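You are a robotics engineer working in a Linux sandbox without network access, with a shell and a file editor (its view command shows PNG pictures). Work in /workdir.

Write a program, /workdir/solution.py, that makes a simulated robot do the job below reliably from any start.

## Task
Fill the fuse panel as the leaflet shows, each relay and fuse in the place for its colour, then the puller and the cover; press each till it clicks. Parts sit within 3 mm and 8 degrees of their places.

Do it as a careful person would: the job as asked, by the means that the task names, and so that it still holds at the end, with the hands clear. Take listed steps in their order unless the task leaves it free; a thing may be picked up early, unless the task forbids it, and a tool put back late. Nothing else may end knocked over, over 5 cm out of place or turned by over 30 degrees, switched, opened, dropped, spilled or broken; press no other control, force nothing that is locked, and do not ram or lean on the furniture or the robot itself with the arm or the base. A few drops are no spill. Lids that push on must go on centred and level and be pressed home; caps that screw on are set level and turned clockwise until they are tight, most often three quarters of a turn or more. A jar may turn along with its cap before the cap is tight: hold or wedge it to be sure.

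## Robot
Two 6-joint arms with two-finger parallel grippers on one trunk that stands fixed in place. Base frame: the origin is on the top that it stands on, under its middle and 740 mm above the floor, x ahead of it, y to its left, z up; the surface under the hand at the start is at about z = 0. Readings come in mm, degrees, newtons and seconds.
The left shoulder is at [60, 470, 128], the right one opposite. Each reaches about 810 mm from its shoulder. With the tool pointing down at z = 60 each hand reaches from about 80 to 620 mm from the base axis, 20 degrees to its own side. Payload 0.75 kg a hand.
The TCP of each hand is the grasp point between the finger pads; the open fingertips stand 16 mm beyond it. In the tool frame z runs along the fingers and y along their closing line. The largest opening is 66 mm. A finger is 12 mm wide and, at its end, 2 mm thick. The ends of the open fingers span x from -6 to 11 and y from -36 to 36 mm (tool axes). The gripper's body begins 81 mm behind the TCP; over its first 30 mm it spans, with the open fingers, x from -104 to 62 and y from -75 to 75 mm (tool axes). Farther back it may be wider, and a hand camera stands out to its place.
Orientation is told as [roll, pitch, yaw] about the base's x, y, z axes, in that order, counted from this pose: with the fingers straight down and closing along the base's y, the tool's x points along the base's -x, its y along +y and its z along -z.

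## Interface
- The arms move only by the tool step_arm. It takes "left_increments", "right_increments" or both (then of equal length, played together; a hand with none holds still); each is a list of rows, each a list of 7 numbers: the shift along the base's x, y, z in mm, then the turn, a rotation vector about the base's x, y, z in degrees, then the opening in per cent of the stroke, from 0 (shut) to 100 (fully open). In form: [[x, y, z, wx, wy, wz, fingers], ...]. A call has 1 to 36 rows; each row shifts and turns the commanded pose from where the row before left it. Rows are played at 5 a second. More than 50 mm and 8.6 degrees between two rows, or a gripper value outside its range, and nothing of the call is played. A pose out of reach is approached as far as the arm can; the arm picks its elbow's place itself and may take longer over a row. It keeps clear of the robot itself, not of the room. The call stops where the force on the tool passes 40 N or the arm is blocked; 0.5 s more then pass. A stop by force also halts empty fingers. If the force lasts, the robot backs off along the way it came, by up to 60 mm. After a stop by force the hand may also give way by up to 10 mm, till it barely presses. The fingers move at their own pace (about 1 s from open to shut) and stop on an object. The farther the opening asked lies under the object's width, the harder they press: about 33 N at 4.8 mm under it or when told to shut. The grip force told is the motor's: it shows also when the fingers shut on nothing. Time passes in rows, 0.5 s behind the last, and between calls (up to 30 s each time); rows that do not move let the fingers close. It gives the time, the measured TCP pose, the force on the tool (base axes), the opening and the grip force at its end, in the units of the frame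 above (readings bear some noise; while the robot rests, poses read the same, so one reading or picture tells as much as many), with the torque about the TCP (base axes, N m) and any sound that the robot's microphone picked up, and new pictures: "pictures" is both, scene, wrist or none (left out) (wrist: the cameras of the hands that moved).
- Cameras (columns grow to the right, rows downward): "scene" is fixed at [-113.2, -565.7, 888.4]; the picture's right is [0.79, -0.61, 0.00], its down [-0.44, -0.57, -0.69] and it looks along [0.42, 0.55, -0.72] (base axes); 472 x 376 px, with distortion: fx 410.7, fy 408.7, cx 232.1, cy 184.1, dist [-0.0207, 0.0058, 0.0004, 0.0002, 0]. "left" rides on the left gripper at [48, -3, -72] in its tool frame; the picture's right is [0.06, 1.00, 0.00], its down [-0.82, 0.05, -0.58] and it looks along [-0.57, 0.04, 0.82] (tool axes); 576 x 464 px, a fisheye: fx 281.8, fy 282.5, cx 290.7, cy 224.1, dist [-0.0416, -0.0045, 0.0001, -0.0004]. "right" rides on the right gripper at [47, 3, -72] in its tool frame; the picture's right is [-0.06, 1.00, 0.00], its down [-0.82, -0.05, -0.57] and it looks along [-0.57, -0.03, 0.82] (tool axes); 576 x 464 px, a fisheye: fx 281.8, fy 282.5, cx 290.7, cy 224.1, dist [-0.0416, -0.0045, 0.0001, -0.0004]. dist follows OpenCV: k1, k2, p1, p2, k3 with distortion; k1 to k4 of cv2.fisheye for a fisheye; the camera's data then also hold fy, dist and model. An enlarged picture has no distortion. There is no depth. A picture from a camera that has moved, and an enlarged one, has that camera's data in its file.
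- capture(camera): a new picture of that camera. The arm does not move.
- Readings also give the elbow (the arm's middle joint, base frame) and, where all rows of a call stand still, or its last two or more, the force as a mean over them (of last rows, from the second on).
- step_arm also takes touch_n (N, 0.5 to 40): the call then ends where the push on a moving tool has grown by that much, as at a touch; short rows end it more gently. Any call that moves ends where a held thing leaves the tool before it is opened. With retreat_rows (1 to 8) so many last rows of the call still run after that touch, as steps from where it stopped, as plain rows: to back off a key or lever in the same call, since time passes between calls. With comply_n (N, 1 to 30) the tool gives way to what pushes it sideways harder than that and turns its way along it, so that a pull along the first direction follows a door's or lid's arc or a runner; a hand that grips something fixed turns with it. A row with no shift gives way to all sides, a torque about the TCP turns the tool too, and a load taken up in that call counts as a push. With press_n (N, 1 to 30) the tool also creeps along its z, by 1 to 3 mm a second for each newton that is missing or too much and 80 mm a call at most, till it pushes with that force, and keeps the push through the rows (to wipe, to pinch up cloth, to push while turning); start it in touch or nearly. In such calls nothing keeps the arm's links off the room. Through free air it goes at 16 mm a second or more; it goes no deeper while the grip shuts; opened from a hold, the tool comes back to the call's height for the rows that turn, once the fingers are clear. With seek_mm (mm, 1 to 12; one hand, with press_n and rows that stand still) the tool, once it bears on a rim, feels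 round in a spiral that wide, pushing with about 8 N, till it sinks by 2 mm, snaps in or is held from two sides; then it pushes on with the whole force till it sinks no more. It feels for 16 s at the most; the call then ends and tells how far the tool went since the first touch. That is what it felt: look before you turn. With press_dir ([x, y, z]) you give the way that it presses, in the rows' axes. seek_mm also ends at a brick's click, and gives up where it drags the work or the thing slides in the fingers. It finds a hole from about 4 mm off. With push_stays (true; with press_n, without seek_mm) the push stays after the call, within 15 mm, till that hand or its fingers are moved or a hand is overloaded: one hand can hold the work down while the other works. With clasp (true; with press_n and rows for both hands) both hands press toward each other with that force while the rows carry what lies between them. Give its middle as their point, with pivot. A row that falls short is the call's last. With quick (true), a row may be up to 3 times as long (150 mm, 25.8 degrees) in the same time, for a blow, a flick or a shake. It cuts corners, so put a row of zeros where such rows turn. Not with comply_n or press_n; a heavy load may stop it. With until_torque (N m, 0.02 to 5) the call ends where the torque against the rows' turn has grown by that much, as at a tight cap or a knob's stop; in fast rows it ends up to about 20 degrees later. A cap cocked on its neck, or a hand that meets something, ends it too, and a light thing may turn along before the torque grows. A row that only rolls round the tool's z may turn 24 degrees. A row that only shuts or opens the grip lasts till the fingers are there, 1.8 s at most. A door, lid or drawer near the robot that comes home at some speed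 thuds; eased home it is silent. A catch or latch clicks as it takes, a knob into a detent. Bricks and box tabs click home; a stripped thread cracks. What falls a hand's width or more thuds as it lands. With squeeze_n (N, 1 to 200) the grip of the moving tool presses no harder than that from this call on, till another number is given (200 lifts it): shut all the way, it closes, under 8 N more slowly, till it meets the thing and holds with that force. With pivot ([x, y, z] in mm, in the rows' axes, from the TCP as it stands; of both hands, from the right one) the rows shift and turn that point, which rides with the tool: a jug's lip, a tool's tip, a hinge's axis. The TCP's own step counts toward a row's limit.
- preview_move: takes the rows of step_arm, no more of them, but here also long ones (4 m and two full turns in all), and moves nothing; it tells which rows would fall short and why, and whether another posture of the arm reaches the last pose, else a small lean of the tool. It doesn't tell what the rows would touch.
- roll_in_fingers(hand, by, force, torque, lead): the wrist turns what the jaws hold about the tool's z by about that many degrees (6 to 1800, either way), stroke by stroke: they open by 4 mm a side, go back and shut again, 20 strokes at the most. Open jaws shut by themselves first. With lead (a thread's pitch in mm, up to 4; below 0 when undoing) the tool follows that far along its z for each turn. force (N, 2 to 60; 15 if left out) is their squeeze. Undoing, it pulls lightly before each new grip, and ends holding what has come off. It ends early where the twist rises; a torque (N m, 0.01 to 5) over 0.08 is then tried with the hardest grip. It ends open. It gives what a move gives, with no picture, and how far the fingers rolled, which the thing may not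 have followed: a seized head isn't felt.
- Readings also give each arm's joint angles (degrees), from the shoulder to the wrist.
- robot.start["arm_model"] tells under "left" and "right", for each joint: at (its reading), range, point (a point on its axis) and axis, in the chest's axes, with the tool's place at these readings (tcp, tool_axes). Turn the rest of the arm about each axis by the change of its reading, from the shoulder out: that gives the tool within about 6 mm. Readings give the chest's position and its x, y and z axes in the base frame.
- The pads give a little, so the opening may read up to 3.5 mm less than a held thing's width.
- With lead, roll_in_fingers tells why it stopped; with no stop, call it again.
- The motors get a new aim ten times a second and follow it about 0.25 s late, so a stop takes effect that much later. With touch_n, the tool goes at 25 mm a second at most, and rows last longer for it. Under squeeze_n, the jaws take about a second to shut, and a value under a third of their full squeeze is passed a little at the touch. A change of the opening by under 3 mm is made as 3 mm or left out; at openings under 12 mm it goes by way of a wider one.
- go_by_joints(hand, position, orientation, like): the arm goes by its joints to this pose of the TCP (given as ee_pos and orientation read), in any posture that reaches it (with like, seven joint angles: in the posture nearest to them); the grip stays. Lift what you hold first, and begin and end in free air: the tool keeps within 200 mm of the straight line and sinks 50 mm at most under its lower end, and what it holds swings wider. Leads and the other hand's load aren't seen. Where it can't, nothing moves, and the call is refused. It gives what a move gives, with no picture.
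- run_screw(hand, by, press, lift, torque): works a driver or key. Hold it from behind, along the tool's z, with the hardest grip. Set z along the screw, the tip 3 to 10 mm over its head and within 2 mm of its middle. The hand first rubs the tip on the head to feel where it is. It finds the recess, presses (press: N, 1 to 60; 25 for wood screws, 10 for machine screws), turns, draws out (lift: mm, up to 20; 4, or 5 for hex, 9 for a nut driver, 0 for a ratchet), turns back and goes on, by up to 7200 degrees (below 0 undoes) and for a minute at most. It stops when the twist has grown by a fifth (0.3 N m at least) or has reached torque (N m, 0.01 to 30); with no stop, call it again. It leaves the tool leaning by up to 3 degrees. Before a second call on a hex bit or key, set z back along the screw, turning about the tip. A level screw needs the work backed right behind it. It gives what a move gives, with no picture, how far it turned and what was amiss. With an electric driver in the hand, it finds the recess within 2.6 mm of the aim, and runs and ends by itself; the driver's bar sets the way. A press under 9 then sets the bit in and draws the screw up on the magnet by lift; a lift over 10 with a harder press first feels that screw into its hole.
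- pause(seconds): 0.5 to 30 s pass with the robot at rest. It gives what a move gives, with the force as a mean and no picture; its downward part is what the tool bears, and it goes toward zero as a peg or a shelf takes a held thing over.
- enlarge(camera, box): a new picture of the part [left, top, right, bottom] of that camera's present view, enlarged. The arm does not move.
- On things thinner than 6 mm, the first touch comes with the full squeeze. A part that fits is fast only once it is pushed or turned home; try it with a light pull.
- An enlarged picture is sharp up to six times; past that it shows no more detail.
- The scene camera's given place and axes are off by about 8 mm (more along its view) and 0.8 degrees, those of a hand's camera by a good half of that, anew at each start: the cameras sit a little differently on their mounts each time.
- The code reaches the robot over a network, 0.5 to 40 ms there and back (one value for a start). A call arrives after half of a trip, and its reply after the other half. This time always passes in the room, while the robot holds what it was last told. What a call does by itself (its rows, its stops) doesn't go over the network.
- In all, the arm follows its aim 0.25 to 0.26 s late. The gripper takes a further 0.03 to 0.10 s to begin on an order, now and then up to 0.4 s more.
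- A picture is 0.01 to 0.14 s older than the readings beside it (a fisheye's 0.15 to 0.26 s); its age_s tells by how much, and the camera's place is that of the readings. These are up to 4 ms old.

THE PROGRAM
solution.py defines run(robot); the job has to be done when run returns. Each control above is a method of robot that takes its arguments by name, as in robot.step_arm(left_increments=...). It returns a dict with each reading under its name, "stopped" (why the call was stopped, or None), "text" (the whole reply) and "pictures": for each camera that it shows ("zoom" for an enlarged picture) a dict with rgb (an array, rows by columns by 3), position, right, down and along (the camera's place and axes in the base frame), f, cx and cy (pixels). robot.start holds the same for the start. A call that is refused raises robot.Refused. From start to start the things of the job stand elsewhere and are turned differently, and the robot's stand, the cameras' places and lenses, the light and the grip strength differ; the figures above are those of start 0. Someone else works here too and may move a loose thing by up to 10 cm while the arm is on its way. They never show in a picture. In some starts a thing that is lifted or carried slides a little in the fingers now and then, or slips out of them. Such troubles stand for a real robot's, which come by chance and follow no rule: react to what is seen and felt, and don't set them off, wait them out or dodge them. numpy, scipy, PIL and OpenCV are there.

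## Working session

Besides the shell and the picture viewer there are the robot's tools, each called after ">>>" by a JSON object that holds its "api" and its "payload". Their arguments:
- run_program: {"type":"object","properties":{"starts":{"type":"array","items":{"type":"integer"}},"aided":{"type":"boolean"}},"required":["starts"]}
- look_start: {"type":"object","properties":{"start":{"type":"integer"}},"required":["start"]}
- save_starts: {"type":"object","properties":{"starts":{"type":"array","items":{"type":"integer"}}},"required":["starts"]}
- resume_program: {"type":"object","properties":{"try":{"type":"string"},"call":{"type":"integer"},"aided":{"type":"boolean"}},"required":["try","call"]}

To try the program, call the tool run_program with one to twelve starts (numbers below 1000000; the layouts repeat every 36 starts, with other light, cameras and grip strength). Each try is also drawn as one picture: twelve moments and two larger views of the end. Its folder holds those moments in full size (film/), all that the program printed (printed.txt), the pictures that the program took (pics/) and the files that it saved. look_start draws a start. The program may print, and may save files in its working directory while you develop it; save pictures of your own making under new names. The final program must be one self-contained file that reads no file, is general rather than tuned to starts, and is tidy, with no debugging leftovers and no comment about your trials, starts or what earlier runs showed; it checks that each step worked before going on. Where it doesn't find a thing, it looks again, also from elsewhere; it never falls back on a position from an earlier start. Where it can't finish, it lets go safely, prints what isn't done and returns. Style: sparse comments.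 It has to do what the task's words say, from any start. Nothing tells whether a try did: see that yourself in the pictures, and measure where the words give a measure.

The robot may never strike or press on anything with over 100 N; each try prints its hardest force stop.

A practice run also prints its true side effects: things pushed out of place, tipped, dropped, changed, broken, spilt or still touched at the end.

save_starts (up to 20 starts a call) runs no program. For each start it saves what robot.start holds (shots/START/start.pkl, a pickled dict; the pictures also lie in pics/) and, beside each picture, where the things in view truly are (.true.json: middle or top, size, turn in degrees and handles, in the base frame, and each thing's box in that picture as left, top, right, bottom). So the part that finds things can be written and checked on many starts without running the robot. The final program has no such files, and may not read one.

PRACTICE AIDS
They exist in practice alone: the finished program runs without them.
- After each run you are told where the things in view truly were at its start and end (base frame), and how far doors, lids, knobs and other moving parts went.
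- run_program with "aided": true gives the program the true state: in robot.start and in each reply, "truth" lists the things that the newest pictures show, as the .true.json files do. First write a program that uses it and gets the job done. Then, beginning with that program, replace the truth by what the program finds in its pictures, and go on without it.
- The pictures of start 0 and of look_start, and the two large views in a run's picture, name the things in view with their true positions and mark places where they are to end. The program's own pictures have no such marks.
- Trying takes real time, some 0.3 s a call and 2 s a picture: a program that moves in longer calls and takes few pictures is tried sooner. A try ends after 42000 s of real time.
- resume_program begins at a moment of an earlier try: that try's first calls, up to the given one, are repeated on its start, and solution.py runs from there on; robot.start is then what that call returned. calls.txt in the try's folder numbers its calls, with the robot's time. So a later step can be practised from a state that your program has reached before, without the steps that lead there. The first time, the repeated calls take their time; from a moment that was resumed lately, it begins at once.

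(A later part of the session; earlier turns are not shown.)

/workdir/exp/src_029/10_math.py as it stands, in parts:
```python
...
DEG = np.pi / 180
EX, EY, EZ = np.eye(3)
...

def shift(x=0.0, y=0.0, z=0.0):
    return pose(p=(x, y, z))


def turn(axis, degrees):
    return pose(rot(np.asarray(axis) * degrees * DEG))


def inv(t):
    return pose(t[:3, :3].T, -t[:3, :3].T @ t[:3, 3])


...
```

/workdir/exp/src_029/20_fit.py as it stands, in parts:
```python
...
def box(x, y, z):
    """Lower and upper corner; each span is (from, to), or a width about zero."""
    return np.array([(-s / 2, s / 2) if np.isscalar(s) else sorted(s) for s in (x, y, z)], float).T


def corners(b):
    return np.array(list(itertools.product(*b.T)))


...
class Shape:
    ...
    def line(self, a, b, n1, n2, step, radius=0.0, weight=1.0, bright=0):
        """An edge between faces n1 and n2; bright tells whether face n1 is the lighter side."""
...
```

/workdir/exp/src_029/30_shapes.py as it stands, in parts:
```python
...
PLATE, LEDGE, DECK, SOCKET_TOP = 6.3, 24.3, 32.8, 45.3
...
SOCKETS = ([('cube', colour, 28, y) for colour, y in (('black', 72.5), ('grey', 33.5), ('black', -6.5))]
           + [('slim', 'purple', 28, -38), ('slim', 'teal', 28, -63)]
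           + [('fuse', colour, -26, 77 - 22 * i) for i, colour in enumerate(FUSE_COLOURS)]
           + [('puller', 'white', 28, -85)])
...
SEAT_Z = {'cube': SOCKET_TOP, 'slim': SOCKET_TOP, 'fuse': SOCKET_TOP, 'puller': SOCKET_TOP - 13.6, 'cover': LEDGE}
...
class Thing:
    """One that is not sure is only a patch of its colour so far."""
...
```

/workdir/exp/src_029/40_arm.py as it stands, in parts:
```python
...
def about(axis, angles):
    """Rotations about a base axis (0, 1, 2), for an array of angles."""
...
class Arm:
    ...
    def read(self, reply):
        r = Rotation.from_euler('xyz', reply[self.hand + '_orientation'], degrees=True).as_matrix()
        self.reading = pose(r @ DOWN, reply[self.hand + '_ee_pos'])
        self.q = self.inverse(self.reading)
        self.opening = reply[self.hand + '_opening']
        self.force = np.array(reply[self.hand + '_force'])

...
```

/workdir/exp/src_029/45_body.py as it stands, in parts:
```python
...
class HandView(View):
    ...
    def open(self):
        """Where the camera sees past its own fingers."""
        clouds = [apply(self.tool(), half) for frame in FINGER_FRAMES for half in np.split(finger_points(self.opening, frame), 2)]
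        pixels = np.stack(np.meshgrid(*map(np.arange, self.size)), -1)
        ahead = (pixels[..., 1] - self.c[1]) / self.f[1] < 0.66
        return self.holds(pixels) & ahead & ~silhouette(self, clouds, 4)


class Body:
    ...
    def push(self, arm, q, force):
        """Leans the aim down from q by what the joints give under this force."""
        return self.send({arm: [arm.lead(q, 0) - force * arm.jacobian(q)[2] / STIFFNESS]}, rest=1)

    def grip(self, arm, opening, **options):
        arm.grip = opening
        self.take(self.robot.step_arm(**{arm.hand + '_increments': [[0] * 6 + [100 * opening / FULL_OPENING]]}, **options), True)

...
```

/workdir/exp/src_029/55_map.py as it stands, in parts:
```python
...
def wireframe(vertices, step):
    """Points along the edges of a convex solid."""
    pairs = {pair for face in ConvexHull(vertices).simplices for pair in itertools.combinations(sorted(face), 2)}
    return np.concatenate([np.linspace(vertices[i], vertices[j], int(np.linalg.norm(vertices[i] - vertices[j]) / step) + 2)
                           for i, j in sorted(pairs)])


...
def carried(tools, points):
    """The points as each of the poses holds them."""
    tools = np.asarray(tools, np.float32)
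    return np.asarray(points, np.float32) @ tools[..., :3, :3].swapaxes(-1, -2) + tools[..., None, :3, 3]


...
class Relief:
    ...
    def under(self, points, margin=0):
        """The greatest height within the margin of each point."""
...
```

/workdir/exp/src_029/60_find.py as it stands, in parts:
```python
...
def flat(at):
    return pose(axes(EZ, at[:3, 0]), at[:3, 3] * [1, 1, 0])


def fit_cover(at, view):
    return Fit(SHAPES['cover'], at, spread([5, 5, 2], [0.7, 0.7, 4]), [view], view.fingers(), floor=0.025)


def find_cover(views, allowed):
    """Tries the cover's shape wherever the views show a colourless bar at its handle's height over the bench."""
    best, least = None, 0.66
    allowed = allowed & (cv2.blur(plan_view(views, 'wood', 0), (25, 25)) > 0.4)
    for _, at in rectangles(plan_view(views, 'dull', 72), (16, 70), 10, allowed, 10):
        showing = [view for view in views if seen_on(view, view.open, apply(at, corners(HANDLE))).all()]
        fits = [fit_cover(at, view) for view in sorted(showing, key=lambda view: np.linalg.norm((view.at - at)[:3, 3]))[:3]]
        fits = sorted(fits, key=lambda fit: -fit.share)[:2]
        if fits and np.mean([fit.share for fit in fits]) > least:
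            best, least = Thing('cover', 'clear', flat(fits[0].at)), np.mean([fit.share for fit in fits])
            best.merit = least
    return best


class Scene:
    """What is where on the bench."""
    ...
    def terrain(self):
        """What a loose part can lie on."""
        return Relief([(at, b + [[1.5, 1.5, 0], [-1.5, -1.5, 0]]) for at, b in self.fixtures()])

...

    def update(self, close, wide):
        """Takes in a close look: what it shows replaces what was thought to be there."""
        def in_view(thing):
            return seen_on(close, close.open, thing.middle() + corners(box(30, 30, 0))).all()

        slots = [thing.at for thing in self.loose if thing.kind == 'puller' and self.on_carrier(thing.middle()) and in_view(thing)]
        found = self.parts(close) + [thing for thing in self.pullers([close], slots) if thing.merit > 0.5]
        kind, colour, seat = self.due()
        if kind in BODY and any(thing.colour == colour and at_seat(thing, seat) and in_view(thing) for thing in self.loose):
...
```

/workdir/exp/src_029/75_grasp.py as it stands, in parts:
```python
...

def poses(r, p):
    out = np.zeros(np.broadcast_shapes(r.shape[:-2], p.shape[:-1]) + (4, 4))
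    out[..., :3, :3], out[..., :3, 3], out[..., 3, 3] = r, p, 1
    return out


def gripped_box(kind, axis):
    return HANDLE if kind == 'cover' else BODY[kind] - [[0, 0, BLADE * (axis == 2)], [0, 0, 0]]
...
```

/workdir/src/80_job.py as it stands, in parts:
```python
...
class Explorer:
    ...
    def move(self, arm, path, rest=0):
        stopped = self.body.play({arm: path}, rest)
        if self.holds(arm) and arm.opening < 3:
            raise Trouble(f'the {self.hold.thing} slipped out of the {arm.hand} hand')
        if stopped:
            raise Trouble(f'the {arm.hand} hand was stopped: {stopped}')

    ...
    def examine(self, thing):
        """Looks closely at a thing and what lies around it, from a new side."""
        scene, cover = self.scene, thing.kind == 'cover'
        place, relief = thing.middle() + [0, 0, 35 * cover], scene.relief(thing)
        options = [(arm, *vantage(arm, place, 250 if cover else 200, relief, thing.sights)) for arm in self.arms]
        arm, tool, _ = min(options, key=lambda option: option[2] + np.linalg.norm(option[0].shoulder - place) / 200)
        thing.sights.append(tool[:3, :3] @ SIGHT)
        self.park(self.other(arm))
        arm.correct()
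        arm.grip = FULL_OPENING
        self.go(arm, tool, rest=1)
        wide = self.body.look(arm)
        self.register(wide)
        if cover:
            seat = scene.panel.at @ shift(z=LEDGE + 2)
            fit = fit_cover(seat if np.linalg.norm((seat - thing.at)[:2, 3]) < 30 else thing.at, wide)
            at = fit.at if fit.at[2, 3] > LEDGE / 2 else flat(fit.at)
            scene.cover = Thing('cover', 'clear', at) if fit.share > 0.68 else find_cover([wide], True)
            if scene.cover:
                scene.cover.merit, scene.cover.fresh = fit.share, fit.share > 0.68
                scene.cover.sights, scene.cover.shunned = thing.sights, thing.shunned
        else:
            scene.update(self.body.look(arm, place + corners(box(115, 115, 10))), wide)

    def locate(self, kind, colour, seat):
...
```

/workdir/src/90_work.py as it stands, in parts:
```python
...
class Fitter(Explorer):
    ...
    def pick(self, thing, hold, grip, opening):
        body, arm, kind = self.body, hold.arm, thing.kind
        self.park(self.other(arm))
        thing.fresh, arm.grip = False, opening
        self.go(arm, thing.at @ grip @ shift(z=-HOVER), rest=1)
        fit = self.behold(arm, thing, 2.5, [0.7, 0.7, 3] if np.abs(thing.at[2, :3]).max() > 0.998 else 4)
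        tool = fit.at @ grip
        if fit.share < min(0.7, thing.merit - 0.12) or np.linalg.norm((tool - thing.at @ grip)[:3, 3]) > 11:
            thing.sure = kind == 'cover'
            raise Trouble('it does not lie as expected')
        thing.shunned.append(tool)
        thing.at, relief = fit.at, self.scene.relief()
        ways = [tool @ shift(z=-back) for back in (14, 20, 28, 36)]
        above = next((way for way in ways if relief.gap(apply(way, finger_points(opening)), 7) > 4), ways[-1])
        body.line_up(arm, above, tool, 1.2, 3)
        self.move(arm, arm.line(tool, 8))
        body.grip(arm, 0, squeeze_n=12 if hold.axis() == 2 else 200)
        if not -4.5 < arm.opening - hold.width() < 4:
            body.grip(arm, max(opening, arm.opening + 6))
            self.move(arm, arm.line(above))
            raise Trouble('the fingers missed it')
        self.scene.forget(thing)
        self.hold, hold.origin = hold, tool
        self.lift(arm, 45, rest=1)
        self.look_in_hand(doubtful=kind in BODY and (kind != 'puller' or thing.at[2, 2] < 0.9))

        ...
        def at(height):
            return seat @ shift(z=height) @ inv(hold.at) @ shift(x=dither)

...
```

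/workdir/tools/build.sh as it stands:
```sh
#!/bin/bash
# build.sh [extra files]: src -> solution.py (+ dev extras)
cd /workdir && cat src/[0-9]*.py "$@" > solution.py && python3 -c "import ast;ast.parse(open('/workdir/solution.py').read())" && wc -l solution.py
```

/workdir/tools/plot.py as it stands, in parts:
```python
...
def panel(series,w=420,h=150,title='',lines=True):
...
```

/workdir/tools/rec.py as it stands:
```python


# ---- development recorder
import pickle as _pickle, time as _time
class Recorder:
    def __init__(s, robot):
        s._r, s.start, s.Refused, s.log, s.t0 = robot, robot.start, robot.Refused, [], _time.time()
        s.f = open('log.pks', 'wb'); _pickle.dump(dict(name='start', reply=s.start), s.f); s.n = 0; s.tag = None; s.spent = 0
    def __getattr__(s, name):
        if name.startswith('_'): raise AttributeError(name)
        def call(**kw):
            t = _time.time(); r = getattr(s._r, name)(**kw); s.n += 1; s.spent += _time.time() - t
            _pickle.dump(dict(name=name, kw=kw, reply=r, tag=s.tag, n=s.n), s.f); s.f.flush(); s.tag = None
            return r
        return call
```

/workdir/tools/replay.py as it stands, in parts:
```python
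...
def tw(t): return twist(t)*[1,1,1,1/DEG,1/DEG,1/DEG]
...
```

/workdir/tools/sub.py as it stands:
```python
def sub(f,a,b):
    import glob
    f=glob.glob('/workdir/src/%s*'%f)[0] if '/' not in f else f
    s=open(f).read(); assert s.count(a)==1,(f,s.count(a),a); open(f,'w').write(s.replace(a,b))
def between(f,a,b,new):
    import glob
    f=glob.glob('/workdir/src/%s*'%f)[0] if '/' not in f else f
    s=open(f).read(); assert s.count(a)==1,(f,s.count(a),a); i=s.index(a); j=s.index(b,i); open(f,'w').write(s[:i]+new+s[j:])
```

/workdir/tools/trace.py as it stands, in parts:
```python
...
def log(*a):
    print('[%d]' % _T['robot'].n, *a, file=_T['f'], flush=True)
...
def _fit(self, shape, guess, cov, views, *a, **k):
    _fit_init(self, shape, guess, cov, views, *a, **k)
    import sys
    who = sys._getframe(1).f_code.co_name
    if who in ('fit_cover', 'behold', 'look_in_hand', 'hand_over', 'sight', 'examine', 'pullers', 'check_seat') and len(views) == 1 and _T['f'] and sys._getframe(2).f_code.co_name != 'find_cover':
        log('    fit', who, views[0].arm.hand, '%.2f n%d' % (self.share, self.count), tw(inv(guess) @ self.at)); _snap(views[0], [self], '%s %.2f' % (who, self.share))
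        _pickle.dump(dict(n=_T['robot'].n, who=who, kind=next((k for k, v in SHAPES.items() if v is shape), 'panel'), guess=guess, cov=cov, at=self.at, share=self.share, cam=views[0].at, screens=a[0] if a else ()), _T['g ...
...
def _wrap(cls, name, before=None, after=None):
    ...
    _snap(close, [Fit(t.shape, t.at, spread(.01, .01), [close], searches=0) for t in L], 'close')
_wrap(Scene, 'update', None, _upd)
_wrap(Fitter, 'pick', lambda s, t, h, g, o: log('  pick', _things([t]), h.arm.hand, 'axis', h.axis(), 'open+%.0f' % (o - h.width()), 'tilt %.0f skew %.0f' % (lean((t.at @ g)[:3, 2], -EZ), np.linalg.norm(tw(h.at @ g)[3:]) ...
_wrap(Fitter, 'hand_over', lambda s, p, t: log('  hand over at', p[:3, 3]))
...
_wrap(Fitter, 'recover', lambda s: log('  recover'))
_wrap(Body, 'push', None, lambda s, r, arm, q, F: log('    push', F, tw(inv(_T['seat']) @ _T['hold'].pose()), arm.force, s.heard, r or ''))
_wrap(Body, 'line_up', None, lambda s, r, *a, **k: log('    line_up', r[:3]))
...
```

```bash
cd /workdir && cat tools/sub.py && cat > /tmp/ed.py <<'E'
exec(open('/workdir/tools/sub.py').read())
sub('60','''def find_cover(views, allowed):''','''def fit_tilted_cover(near, view, terrain):
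    """Tries the cover's shape in poses in which its rim would rest on the terrain."""
    rng = np.random.default_rng(0)
    rim = wireframe(corners(box(132, 202, 0.1)), 4)
    rim = rim[(np.abs(rim[:, :2]) > [65.9, 100.9]).any(1)]
    d = rng.uniform(-1, 1, (20000, 6)) * np.r_[55, 55, 0, np.array([16, 30, 10]) * DEG]
    guesses = flat(near) @ poses(Rotation.from_rotvec(d[:, 3:]).as_matrix(), d[:, :3])
    points = carried(guesses, rim)
    gaps = points[..., 2] - terrain.under(points)
    guesses[:, 2, 3] -= gaps.min(1)
    sides = about(2, np.arange(0, 360, 45) * DEG)[:, 0]
    wobble = np.max([gaps[:, rim @ side > 0].min(1) for side in sides], 0) - gaps.min(1)
    fits = sorted((fit_cover(at, view) for at in guesses[np.argsort(wobble)[:400]]), key=lambda fit: -fit.score)
    nudges = [turn(axis, angle) for axis in (EX, EY) for angle in (-8, -4, 4, 8)]
    fits += [fit_cover(fit.at @ shift(z=58) @ nudge @ shift(z=-58), view) for fit in fits[:6] for nudge in nudges]
    return max(fits, key=lambda fit: fit.score)


def find_cover(views, allowed):''')
sub('60','''    def update(self, close, wide):''','''    def update_cover(self, view):
        """Takes in a look at where the cover was thought to be; it may have come down on the panel."""
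        old, self.cover = self.cover, None
        seat = self.panel.at @ shift(z=LEDGE + 2)
        away = np.linalg.norm((seat - old.at)[:2, 3])
        fit = max((fit_cover(at, view) for at in [old.at] + [seat] * int(away < 30)), key=lambda fit: fit.score)
        if fit.share < 0.72 and away < 220:
            fit = max(fit, fit_tilted_cover(old.at, view, self.terrain()), key=lambda fit: fit.score)
        if fit.share > 0.68:
            self.cover = Thing('cover', 'clear', fit.at if fit.at[2, 3] > 8 else flat(fit.at))
            self.cover.merit, self.cover.fresh = fit.share, True
        else:
            self.cover = find_cover([view], True)
        if self.cover:
            self.cover.sights, self.cover.shunned = old.sights, old.shunned

    def update(self, close, wide):''')
between('80','''            seat = scene.panel.at @ shift(z=LEDGE + 2)''','''        else:
            scene.update(''','''            scene.update_cover(wide)
''')
sub('75','''def poses(r, p):
    out = np.zeros(np.broadcast_shapes(r.shape[:-2], p.shape[:-1]) + (4, 4))
    out[..., :3, :3], out[..., :3, 3], out[..., 3, 3] = r, p, 1
    return out


''','')
sub('10','''def shift(x=0.0''','''def poses(r, p):
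    out = np.zeros(np.broadcast_shapes(r.shape[:-2], p.shape[:-1]) + (4, 4))
    out[..., :3, :3], out[..., :3, 3], out[..., 3, 3] = r, p, 1
    return out


def shift(x=0.0''')
sub('90','''        self.move(arm, arm.line(tool, 8))
        body.grip(arm, 0, squeeze_n=12''','''        self.move(arm, arm.line(tool, 8))
        if arm.force[2] > 11:
            body.push(arm, arm.q, 3)
        body.grip(arm, 0, squeeze_n=12''')
E
python3 /tmp/ed.py && sed -n '/def examine/,/def locate/p' src/80_job.py | tail -12
cat > exp/k5.py <<'E'
exec(open('/workdir/tools/replay.py').read())
e=fits('029_start77',lambda e:e['n']==848 and e['who']=='fit_cover')[0]; v=e['view']; seat=e['guess']
S=Scene(); S.panel=Thing('panel','black',seat@shift(z=-LEDGE-2)); S.seated=[Thing(k,c,S.panel.at@shift(x,y,SEAT_Z[k])) for k,c,x,y in SOCKETS]
for p in ((305,28),(320,37),(280,60),(330,0)):
    t0=time.time(); S.cover=Thing('cover','clear',shift(*p)); S.update_cover(v)
    print(S.cover and (tw(inv(seat)@S.cover.at),S.cover.merit),time.time()-t0)
E
python3 exp/k5.py
```

```text
def sub(f,a,b):
    import glob
    f=glob.glob('/workdir/src/%s*'%f)[0] if '/' not in f else f
    s=open(f).read(); assert s.count(a)==1,(f,s.count(a),a); open(f,'w').write(s.replace(a,b))
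def between(f,a,b,new):
    import glob
    f=glob.glob('/workdir/src/%s*'%f)[0] if '/' not in f else f
    s=open(f).read(); assert s.count(a)==1,(f,s.count(a),a); i=s.index(a); j=s.index(b,i); open(f,'w').write(s[:i]+new+s[j:])
        self.park(self.other(arm))
        arm.correct()
        arm.grip = FULL_OPENING
        self.go(arm, tool, rest=1)
        wide = self.body.look(arm)
        self.register(wide)
        if cover:
            scene.update_cover(wide)
        else:
            scene.update(self.body.look(arm, place + corners(box(115, 115, 10))), wide)

    def locate(self, kind, colour, seat):
(array([-12.88,  -6.93,   2.78,   7.43, -13.62,   0.46]), np.float64(0.8190045248868778)) 22.832499265670776
(array([-13.4 ,  -6.79,   3.05,   7.56, -13.25,   0.45]), np.float64(0.8235294117647058)) 22.7988064289093
(array([-12.85,  -7.08,   3.13,   7.13, -13.8 ,   0.34]), np.float64(0.8049886621315193)) 21.644851684570312
(array([-13.41,  -6.84,   3.  ,   7.48, -13.19,   0.44]), np.float64(0.8257918552036199)) 22.489810466766357
```

```bash
cd /workdir && python3 - <<'E'
exec(open('/workdir/tools/sub.py').read())
sub('/workdir/tools/trace.py',"and sys._getframe(2).f_code.co_name != 'find_cover':","and not {sys._getframe(k).f_code.co_name for k in (2, 3, 4)} & {'find_cover', 'fit_tilted_cover'}:")
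sub('/workdir/tools/trace.py',"_wrap(Body, 'push', None, lambda s, r, arm, q, F: log(","_wrap(Body, 'push', None, lambda s, r, arm, q, F: log('    eased', arm.force) if F == 3 else log(")
sub('/workdir/tools/trace.py',"_wrap(Scene, 'update', None, _upd)","_wrap(Scene, 'update', None, _upd)\n_wrap(Scene, 'update_cover', None, lambda s, r, v: log('    cover', s.cover and (tw(s.cover.at), s.cover.merit)))")
E
tools/build.sh tools/rec.py tools/trace.py && cp -r src exp/src_031 && df -h /workdir | tail -1 && du -sh runs
```

```text
2338 solution.py
/dev/vda        252G   16G   66G  20% /
14G	runs
```

>>> {"api": "run_program", "payload": {"starts": [82,83,84,85,90,117]}}

```text
start 82: the program ran to its end; ended at 1164 s after 808 calls; force stops 0; side effects: none; picture: runs/031_start82/film.png
truly, at the start (base frame, mm): cube relay middle [202.0, -80.0, 14.0], turned 72.0 degrees; cube relay middle [466.0, -68.0, 14.0], turned 61.0 degrees; cube relay middle [433.0, -243.0, 14.0], turned 129.0 degrees; slim relay middle [196.0, 18.0, 8.0], turned -129.0 degrees; slim relay middle [204.0, -147.0, 8.0], turned -67.0 degrees; maxi fuse middle [472.0, 242.0, 4.0], turned -41.0 degrees; maxi fuse middle [404.0, 115.0, 4.0], turned 9.0 degrees; maxi fuse middle [439.0, -153.0, 4.0], turned -158.0 degrees; maxi fuse middle [121.0, 63.0, 4.0], turned -169.0 degrees; maxi fuse middle [405.0, -30.0, 4.0], turned 98.0 degrees; maxi fuse middle [270.0, 103.0, 12.0], turned -158.0 degrees; maxi fuse middle [202.0, 245.0, 4.0], turned -77.0 degrees; maxi fuse middle [466.0, 88.0, 4.0], turned 52.0 degrees; fuse puller middle [275.0, -307.0, 25.0], turned -112.0 degrees; panel cover middle [363.0, 425.0, 38.0], turned 179.0 degrees; spare fuse middle [325.0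, 168.0, 21.0], turned -90.0 degrees
truly, at the end (base frame, mm): cube relay middle [343.0, 57.0, 52.0], turned -90.0 degrees; cube relay middle [343.0, 18.0, 52.0], turned -89.0 degrees; cube relay middle [343.0, -21.0, 53.0], turned -90.0 degrees; slim relay middle [343.0, -53.0, 52.0], turned -91.0 degrees; slim relay middle [343.0, -78.0, 53.0], turned -91.0 degrees; maxi fuse middle [289.0, 62.0, 50.0], turned -90.0 degrees; maxi fuse middle [289.0, 40.0, 50.0], turned -90.0 degrees; maxi fuse middle [289.0, 18.0, 50.0], turned -90.0 degrees; maxi fuse middle [121.0, 63.0, 4.0], turned -169.0 degrees; maxi fuse middle [289.0, -26.0, 50.0], turned -90.0 degrees; maxi fuse middle [269.0, 104.0, 14.0], turned -145.0 degrees; maxi fuse middle [202.0, 245.0, 4.0], turned -77.0 degrees; maxi fuse middle [289.0, -4.0, 50.0], turned 90.0 degrees; fuse puller middle [275.0, -307.0, 25.0], turned -112.0 degrees; panel cover middle [363.0, 425.0, 38.0], turned 179.0 degrees; relay carrier middle [233.0, -262.0, 8.0], turned -112.0 degrees
teal slim: the fingers missed it
yellow fuse: the yellow fuse slipped out of the left hand
yellow fuse: the fingers missed it
yellow fuse: the left hand was stopped: stopped in row 5 (left hand): the held thing left the tool; the commanded pose is now the measured one
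the yellow fuse slipped out of the left hand
yellow fuse: the yellow fuse slipped out of the left hand
Giving up: not all things are to be found. Not done: yellow fuse, orange fuse, green fuse, white puller, clear cover

start 83: the program ran to its end; ended at 1037 s after 767 calls; force stops 0; side effects: none; picture: runs/031_start83/film.png
truly, at the start (base frame, mm): cube relay middle [392.0, -224.0, 14.0], turned 59.0 degrees; cube relay middle [479.0, 39.0, 14.0], turned 70.0 degrees; cube relay middle [355.0, -305.0, 14.0], turned 65.0 degrees; slim relay middle [471.0, -199.0, 8.0], turned 89.0 degrees; slim relay middle [189.0, 120.0, 8.0], turned -173.0 degrees; maxi fuse middle [195.0, 209.0, 4.0], turned -98.0 degrees; maxi fuse middle [101.0, 270.0, 4.0], turned -107.0 degrees; maxi fuse middle [343.0, 183.0, 10.0], turned -109.0 degrees; maxi fuse middle [460.0, 105.0, 4.0], turned -143.0 degrees; maxi fuse middle [427.0, 32.0, 4.0], turned 88.0 degrees; maxi fuse middle [189.0, -39.0, 4.0], turned -105.0 degrees; maxi fuse middle [170.0, 47.0, 4.0], turned 178.0 degrees; maxi fuse middle [340.0, 161.0, 10.0], turned 89.0 degrees; fuse puller middle [326.0, -192.0, 25.0], turned -86.0 degrees; panel cover middle [366.0, 430.0, 38.0], turned -158.0 degrees; relay carrier middle [268.0, -170.0, 8.0], turned -86.0 degrees
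truly, at the end (base frame, mm): cube relay middle [343.0, 29.0, 52.0], turned -89.0 degrees; cube relay middle [343.0, 68.0, 52.0], turned -89.0 degrees; cube relay middle [343.0, 107.0, 52.0], turned -89.0 degrees; slim relay middle [343.0, -3.0, 52.0], turned -90.0 degrees; slim relay middle [343.0, -28.0, 52.0], turned -91.0 degrees; maxi fuse middle [289.0, -20.0, 50.0], turned 90.0 degrees; maxi fuse middle [289.0, 2.0, 50.0], turned 90.0 degrees; maxi fuse middle [289.0, 68.0, 50.0], turned 90.0 degrees; maxi fuse middle [289.0, 46.0, 50.0], turned -90.0 degrees; maxi fuse middle [289.0, 24.0, 50.0], turned 90.0 degrees; maxi fuse middle [289.0, 90.0, 50.0], turned -90.0 degrees; maxi fuse middle [289.0, 112.0, 50.0], turned -90.0 degrees; maxi fuse middle [289.0, -42.0, 50.0], turned 90.0 degrees; fuse puller middle [343.0, -50.0, 53.0], turned -90.0 degrees; panel cover middle [315.0, 35.0, 62.0], turned -90.0 degrees; filter element middle [255.0, -420.0, 31.0], turned -90.0 degrees

start 84: the program ran to its end; ended at 1104 s after 749 calls; force stops 0; side effects: none; picture: runs/031_start84/film.png
truly, at the start (base frame, mm): cube relay middle [467.0, -66.0, 14.0], turned 124.0 degrees; cube relay middle [420.0, -160.0, 14.0], turned -90.0 degrees; cube relay middle [139.0, -22.0, 14.0], turned 132.0 degrees; slim relay middle [175.0, 77.0, 8.0], turned -45.0 degrees; slim relay middle [125.0, -95.0, 8.0], turned 70.0 degrees; maxi fuse middle [399.0, -49.0, 4.0], turned 173.0 degrees; maxi fuse middle [260.0, 128.0, 7.0], turned 90.0 degrees; maxi fuse middle [422.0, 68.0, 4.0], turned 119.0 degrees; maxi fuse middle [497.0, 326.0, 4.0], turned 104.0 degrees; maxi fuse middle [469.0, 150.0, 4.0], turned 47.0 degrees; maxi fuse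 middle [66.0, 102.0, 4.0], turned -136.0 degrees; maxi fuse middle [306.0, 129.0, 4.0], turned -6.0 degrees; maxi fuse middle [219.0, -53.0, 4.0], turned 99.0 degrees; fuse puller middle [317.0, -264.0, 25.0], turned -75.0 degrees; panel cover middle [256.0, 390.0, 38.0], turned -113.0 degrees; spare fuse middle [325.0, 168.0, 21.0], turned -90.0 degrees
truly, at the end (base frame, mm): cube relay middle [343.0, -21.0, 53.0], turned -89.0 degrees; cube relay middle [343.0, 18.0, 53.0], turned -90.0 degrees; cube relay middle [343.0, 57.0, 52.0], turned -90.0 degrees; slim relay middle [342.0, -53.0, 53.0], turned -90.0 degrees; slim relay middle [343.0, -78.0, 52.0], turned -89.0 degrees; maxi fuse middle [289.0, 62.0, 50.0], turned -90.0 degrees; maxi fuse middle [289.0, -48.0, 50.0], turned -90.0 degrees; maxi fuse middle [289.0, 18.0, 50.0], turned -90.0 degrees; maxi fuse middle [289.0, -4.0, 50.0], turned -90.0 degrees; maxi fuse middle [289.0, -26.0, 50.0], turned 90.0 degrees; maxi fuse middle [289.0, 40.0, 50.0], turned -90.0 degrees; maxi fuse middle [289.0, -70.0, 50.0], turned 90.0 degrees; maxi fuse middle [289.0, -92.0, 50.0], turned 90.0 degrees; fuse puller middle [343.0, -100.0, 53.0], turned 90.0 degrees; panel cover middle [315.0, -15.0, 62.0], turned 90.0 degrees; relay carrier middle [255.0, -253.0, 8.0], turned -75.0 degrees

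start 85: the program ran to its end; ended at 1122 s after 753 calls; force stops 0; side effects: none; picture: runs/031_start85/film.png
truly, at the start (base frame, mm): cube relay middle [246.0, -239.0, 14.0], turned -108.0 degrees; cube relay middle [322.0, -350.0, 14.0], turned -103.0 degrees; cube relay middle [149.0, -139.0, 14.0], turned 132.0 degrees; slim relay middle [456.0, -21.0, 8.0], turned 99.0 degrees; slim relay middle [113.0, -203.0, 8.0], turned -170.0 degrees; maxi fuse middle [390.0, 119.0, 6.0], turned 43.0 degrees; maxi fuse middle [200.0, 54.0, 4.0], turned 132.0 degrees; maxi fuse middle [174.0, 137.0, 4.0], turned -110.0 degrees; maxi fuse middle [454.0, 176.0, 4.0], turned -82.0 degrees; maxi fuse middle [280.0, 286.0, 4.0], turned -111.0 degrees; maxi fuse middle [210.0, -57.0, 4.0], turned 47.0 degrees; maxi fuse middle [174.0, 325.0, 4.0], turned 156.0 degrees; maxi fuse middle [457.0, 111.0, 4.0], turned 96.0 degrees; fuse puller middle [431.0, -225.0, 25.0], turned -84.0 degrees; panel cover middle [417.0, 414.0, 38.0], turned -176.0 degrees; spare fuse middle [325.0, 168.0, 21.0], turned -90.0 degrees
truly, at the end (base frame, mm): cube relay middle [343.0, 57.0, 53.0], turned -89.0 degrees; cube relay middle [343.0, 18.0, 53.0], turned -90.0 degrees; cube relay middle [343.0, -21.0, 52.0], turned -90.0 degrees; slim relay middle [343.0, -53.0, 52.0], turned -90.0 degrees; slim relay middle [343.0, -78.0, 52.0], turned -90.0 degrees; maxi fuse middle [289.0, 62.0, 50.0], turned -90.0 degrees; maxi fuse middle [289.0, -48.0, 50.0], turned -90.0 degrees; maxi fuse middle [289.0, 18.0, 50.0], turned -90.0 degrees; maxi fuse middle [289.0, -4.0, 50.0], turned 90.0 degrees; maxi fuse middle [289.0, -26.0, 50.0], turned -90.0 degrees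; maxi fuse middle [289.0, 40.0, 50.0], turned -90.0 degrees; maxi fuse middle [289.0, -70.0, 50.0], turned -90.0 degrees; maxi fuse middle [289.0, -92.0, 50.0], turned 90.0 degrees; fuse puller middle [343.0, -100.0, 53.0], turned -90.0 degrees; panel cover middle [315.0, -15.0, 62.0], turned -90.0 degrees; filter cap middle [365.0, -450.0, 47.0], turned -90.0 degrees

start 90: the program ran to its end; ended at 1189 s after 777 calls; force stops 0; side effects: none; picture: runs/031_start90/film.png
truly, at the start (base frame, mm): cube relay middle [101.0, 12.0, 14.0], turned 17.0 degrees; cube relay middle [406.0, -340.0, 14.0], turned 32.0 degrees; cube relay middle [114.0, -143.0, 14.0], turned 165.0 degrees; slim relay middle [424.0, -97.0, 8.0], turned 7.0 degrees; slim relay middle [380.0, -47.0, 8.0], turned 60.0 degrees; maxi fuse middle [107.0, 85.0, 4.0], turned -80.0 degrees; maxi fuse middle [171.0, 53.0, 4.0], turned -107.0 degrees; maxi fuse middle [44.0, 89.0, 4.0], turned 179.0 degrees; maxi fuse middle [135.0, 165.0, 4.0], turned -123.0 degrees; maxi fuse middle [284.0, 442.0, 4.0], turned 17.0 degrees; maxi fuse middle [416.0, 100.0, 4.0], turned -179.0 degrees; maxi fuse middle [287.0, 113.0, 9.0], turned 95.0 degrees; maxi fuse middle [209.0, 122.0, 6.0], turned 92.0 degrees; fuse puller middle [312.0, -309.0, 25.0], turned -111.0 degrees; panel cover middle [293.0, 338.0, 38.0], turned 0.0 degrees; leaflet middle [569.0, -27.0, 133.0], turned -91.0 degrees
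truly, at the end (base frame, mm): cube relay middle [293.0, -21.0, 53.0], turned -89.0 degrees; cube relay middle [293.0, 18.0, 53.0], turned -89.0 degrees; cube relay middle [293.0, 57.0, 53.0], turned -89.0 degrees; slim relay middle [293.0, -53.0, 53.0], turned -89.0 degrees; slim relay middle [293.0, -78.0, 52.0], turned -89.0 degrees; maxi fuse middle [238.0, 62.0, 51.0], turned 90.0 degrees; maxi fuse middle [239.0, 40.0, 51.0], turned 90.0 degrees; maxi fuse middle [239.0, 18.0, 51.0], turned -90.0 degrees; maxi fuse middle [238.0, -4.0, 51.0], turned -90.0 degrees; maxi fuse middle [239.0, -26.0, 50.0], turned 90.0 degrees; maxi fuse middle [239.0, -48.0, 50.0], turned -90.0 degrees; maxi fuse middle [238.0, -70.0, 51.0], turned -90.0 degrees; maxi fuse middle [239.0, -92.0, 50.0], turned 90.0 degrees; fuse puller middle [293.0, -100.0, 53.0], turned 90.0 degrees; panel cover middle [265.0, -15.0, 62.0], turned -90.0 degrees; relay carrier middle [269.0, -264.0, 8.0], turned -111.0 degrees

start 117: the program ran to its end; ended at 1095 s after 763 calls; force stops 0; side effects: none; picture: runs/031_start117/film.png
truly, at the start (base frame, mm): cube relay middle [179.0, -265.0, 14.0], turned 148.0 degrees; cube relay middle [164.0, -42.0, 14.0], turned -73.0 degrees; cube relay middle [307.0, -83.0, 20.0], turned -81.0 degrees; slim relay middle [474.0, -193.0, 8.0], turned -1.0 degrees; slim relay middle [441.0, -94.0, 8.0], turned 48.0 degrees; maxi fuse middle [584.0, 263.0, 4.0], turned -56.0 degrees; maxi fuse middle [339.0, 170.0, 6.0], turned 106.0 degrees; maxi fuse middle [445.0, 182.0, 4.0], turned 154.0 degrees; maxi fuse middle [468.0, 278.0, 4.0], turned 94.0 degrees; maxi fuse middle [459.0, 44.0, 4.0], turned 90.0 degrees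; maxi fuse middle [119.0, 42.0, 4.0], turned 164.0 degrees; maxi fuse middle [456.0, 113.0, 4.0], turned -33.0 degrees; maxi fuse middle [89.0, 150.0, 4.0], turned 72.0 degrees; fuse puller middle [352.0, -203.0, 25.0], turned -94.0 degrees; panel cover middle [315.0, 441.0, 38.0], turned -139.0 degrees; relay carrier middle [298.0, -173.0, 8.0], turned -94.0 degrees
truly, at the end (base frame, mm): cube relay middle [343.0, 107.0, 53.0], turned -90.0 degrees; cube relay middle [343.0, 68.0, 53.0], turned -90.0 degrees; cube relay middle [343.0, 29.0, 53.0], turned -91.0 degrees; slim relay middle [343.0, -3.0, 53.0], turned -90.0 degrees; slim relay middle [343.0, -28.0, 52.0], turned -90.0 degrees; maxi fuse middle [289.0, -20.0, 50.0], turned 90.0 degrees; maxi fuse middle [289.0, 2.0, 50.0], turned 90.0 degrees; maxi fuse middle [289.0, 68.0, 50.0], turned -90.0 degrees; maxi fuse middle [289.0, -42.0, 50.0], turned -90.0 degrees; maxi fuse middle [289.0, 24.0, 50.0], turned 90.0 degrees; maxi fuse middle [289.0, 90.0, 50.0], turned -90.0 degrees; maxi fuse middle [289.0, 112.0, 50.0], turned 90.0 degrees; maxi fuse middle [289.0, 46.0, 50.0], turned 90.0 degrees; fuse puller middle [343.0, -50.0, 53.0], turned 91.0 degrees; panel cover middle [315.0, 35.0, 62.0], turned 90.0 degrees; filter element middle [255.0, -420.0, 31.0], turned -90.0 degrees
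grey cube: it does not lie as expected
```

```bash
cd /workdir && awk '/INSTALL 10/{p=1} p' runs/031_start82/trace.txt | grep -v line_up | cut -c1-175 | head -110; grep -B8 -A3 "missed it" runs/031_start82/trace.txt | head -14 | cut -c1-160
```

```text
[652] INSTALL 10 ('fuse', 'yellow') t=947 real=838 wait=789
[652]   examine yellow?[182, -16, 11]0.60
[655]     fit sight right 0.81 n742 [ 0.2  1.3  1.1  0.4 -0.3  0.1]
[656]     seen 
[675] survey 10 [317.8 -13.8   0.    0.   -0.    0.2] [array([ 0.6, -0.5,  0.1, -0.6,  0.1, -3.9]), array([-1.2, -0.6,  0.9,  3.2, -1.1,  4.5])] carriers [array([ 236.8, -260.
[675]   examine yellow?[279, 107, 10]0.55
[677]     fit sight left 0.84 n640 [ 0.5  0.5  0.8  0.1 -0.   0.3]
[678]     seen yellow[277, 107, 10]0.84
[678]   pick yellow[277, 107, 10]0.84 left axis 2 open+10 tilt 0 skew 0
[680]     fit behold left 0.88 n164 [-0.5 -0.8  0.9 -0.1 -0.2 -0.3]
[684]     grip left 0.0 37.1 9.5 [ 0.7 -1.7 10.5]
[686] TROUBLE the fingers missed it
[686]   recover
[688]   examine yellow[278, 107, 9]0.84
[690]     fit sight left 0.83 n681 [ 0.3  3.  -0.9  0.4 -0.2  0.3]
[691]     fit pullers left 0.42 n27 [-5.6 -3.2 -0.   0.3 -0.2 -0.2]
[691]     seen yellow[278, 107, 10]0.81 brown?[327, 169, 27]0.15
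[691]   pick yellow[278, 107, 10]0.81 left axis 2 open+10 tilt 20 skew 0
[693]     fit behold left 0.85 n152 [-0.7  3.  -0.6 -0.4  0.8  0.8]
[699]     grip left 0.0 32.5 9.8 [-0.7  1.7  0.8]
[701]     STOPPED stopped in row 5 (left hand): the held thing left the tool; the commanded pose is now the measured one
[701] TROUBLE the left hand was stopped: stopped in row 5 (left hand): the held thing left the tool; the commanded pose is now the measured one
[701]   recover
[705]   examine yellow?[270, 100, 17]0.60
[707]     fit sight left 0.86 n688 [0.2 0.7 0.6 0.1 0.  0.2]
[708]     seen brown?[327, 169, 27]0.15 yellow?[282, 108, 22]0.38
[708]   examine yellow?[282, 108, 22]0.38
[710]     fit sight left 0.82 n739 [ 0.4  3.  -1.2  0.4 -0.3  0.3]
[711]     seen yellow[280, 107, 10]0.75 brown?[327, 169, 27]0.36
[711]   pick yellow[280, 107, 10]0.75 left axis 2 open+10 tilt 20 skew 0
[713]     fit behold left 0.87 n119 [-0.6 -0.4 -1.3  0.   2.3 -0.1]
[717]     grip left 0.0 34.7 9.7 [-4.1  7.4  2.6]
[719]     fit look_in_hand left 0.65 n73 [-4.  -0.3  1.5 -0.4 -0.1 -0.7]
[719]     fit look_in_hand left 0.70 n78 [-2.8 -8.5  0.9 -0.2 -0.2  1.5]
[719]   set down [187.3   1.4  24.4]
[720] TROUBLE the yellow fuse slipped out of the left hand
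[720]   recover
[723]   examine yellow?[183, -18, 11]0.60
[726]     fit sight right 0.81 n747 [ 0.4  1.5  1.2  0.3 -0.5  0.1]
[727]     seen brown?[327, 169, 27]0.36
[746] survey 10 [317.8 -13.8   0.    0.   -0.    0.2] [array([ 0.6, -0.5,  0.1, -0.6,  0.1, -3.9]), array([-1.2, -0.6,  0.9,  3.2, -1.1,  4.5])] carriers [array([ 235.7, -261.
[746]   examine yellow?[280, 106, 10]0.92
[748]     fit sight left 0.85 n661 [ 0.5  0.8  0.6  0.1 -0.   0.3]
[749]     seen 
[768] survey 10 [317.8 -13.8   0.    0.   -0.    0.2] [array([ 0.6, -0.5,  0.1, -0.6,  0.1, -3.9]), array([-1.2, -0.6,  0.9,  3.2, -1.1,  4.5])] carriers [array([327.1, 199.8]
[768]   examine yellow?[278, 106, 11]0.44
[770]     fit sight left 0.85 n666 [ 0.7  0.1  1.  -0.  -0.   0.3]
[771]     seen 
[790] survey 10 [317.8 -13.8   0.    0.   -0.    0.2] [array([ 0.6, -0.5,  0.1, -0.6,  0.1, -3.9]), array([-1.2, -0.6,  0.9,  3.2, -1.1,  4.5])] carriers [array([ 236.4, -261.
[790]   examine yellow?[280, 105, 11]0.55
[792]     fit sight left 0.85 n674 [0.8 0.8 0.8 0.  0.  0.3]
[793]     seen 
[794] END real=986
[285]     line_up [ 0.5  0.4 -0.5]
[287]     grip right 0.0 21.6 33.7 [-0.5 -1.4  4.7]
[289]     fit look_in_hand right 0.84 n154 [-0.1 -1.1  1.7  0.6 -0.5  0.1]
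[289]   set down [182.8 -18.   17.5]
[294]   pick teal[194, -18, 8]0.90 left axis 0 open+10 tilt 0 skew 0
[299]     fit behold left 0.85 n116 [ 1.4  0.9  1.6  0.3  0.  -0. ]
[301]     line_up [-0.8  0.2 -1. ]
[303]     grip left 0.0 0.0 25.9 [-0.9  0.5  2.7]
[305] TROUBLE the fingers missed it
[305]   recover
[307]   examine teal[196, -19, 7]0.90
[311]     fit sight right 0.87 n643 [-0.   1.7  1.3  0.6 -0.1  0.2]
--
[675] survey 10 [317.8 -13.8   0.    0.   -0.    0.2] [array([ 0.6, -0.5,  0.1, -0.6,  0.1, -3.9]), array([-1.2, -0.6,  0.9,  3.2, -1.1,  4.5])] carriers [array
```

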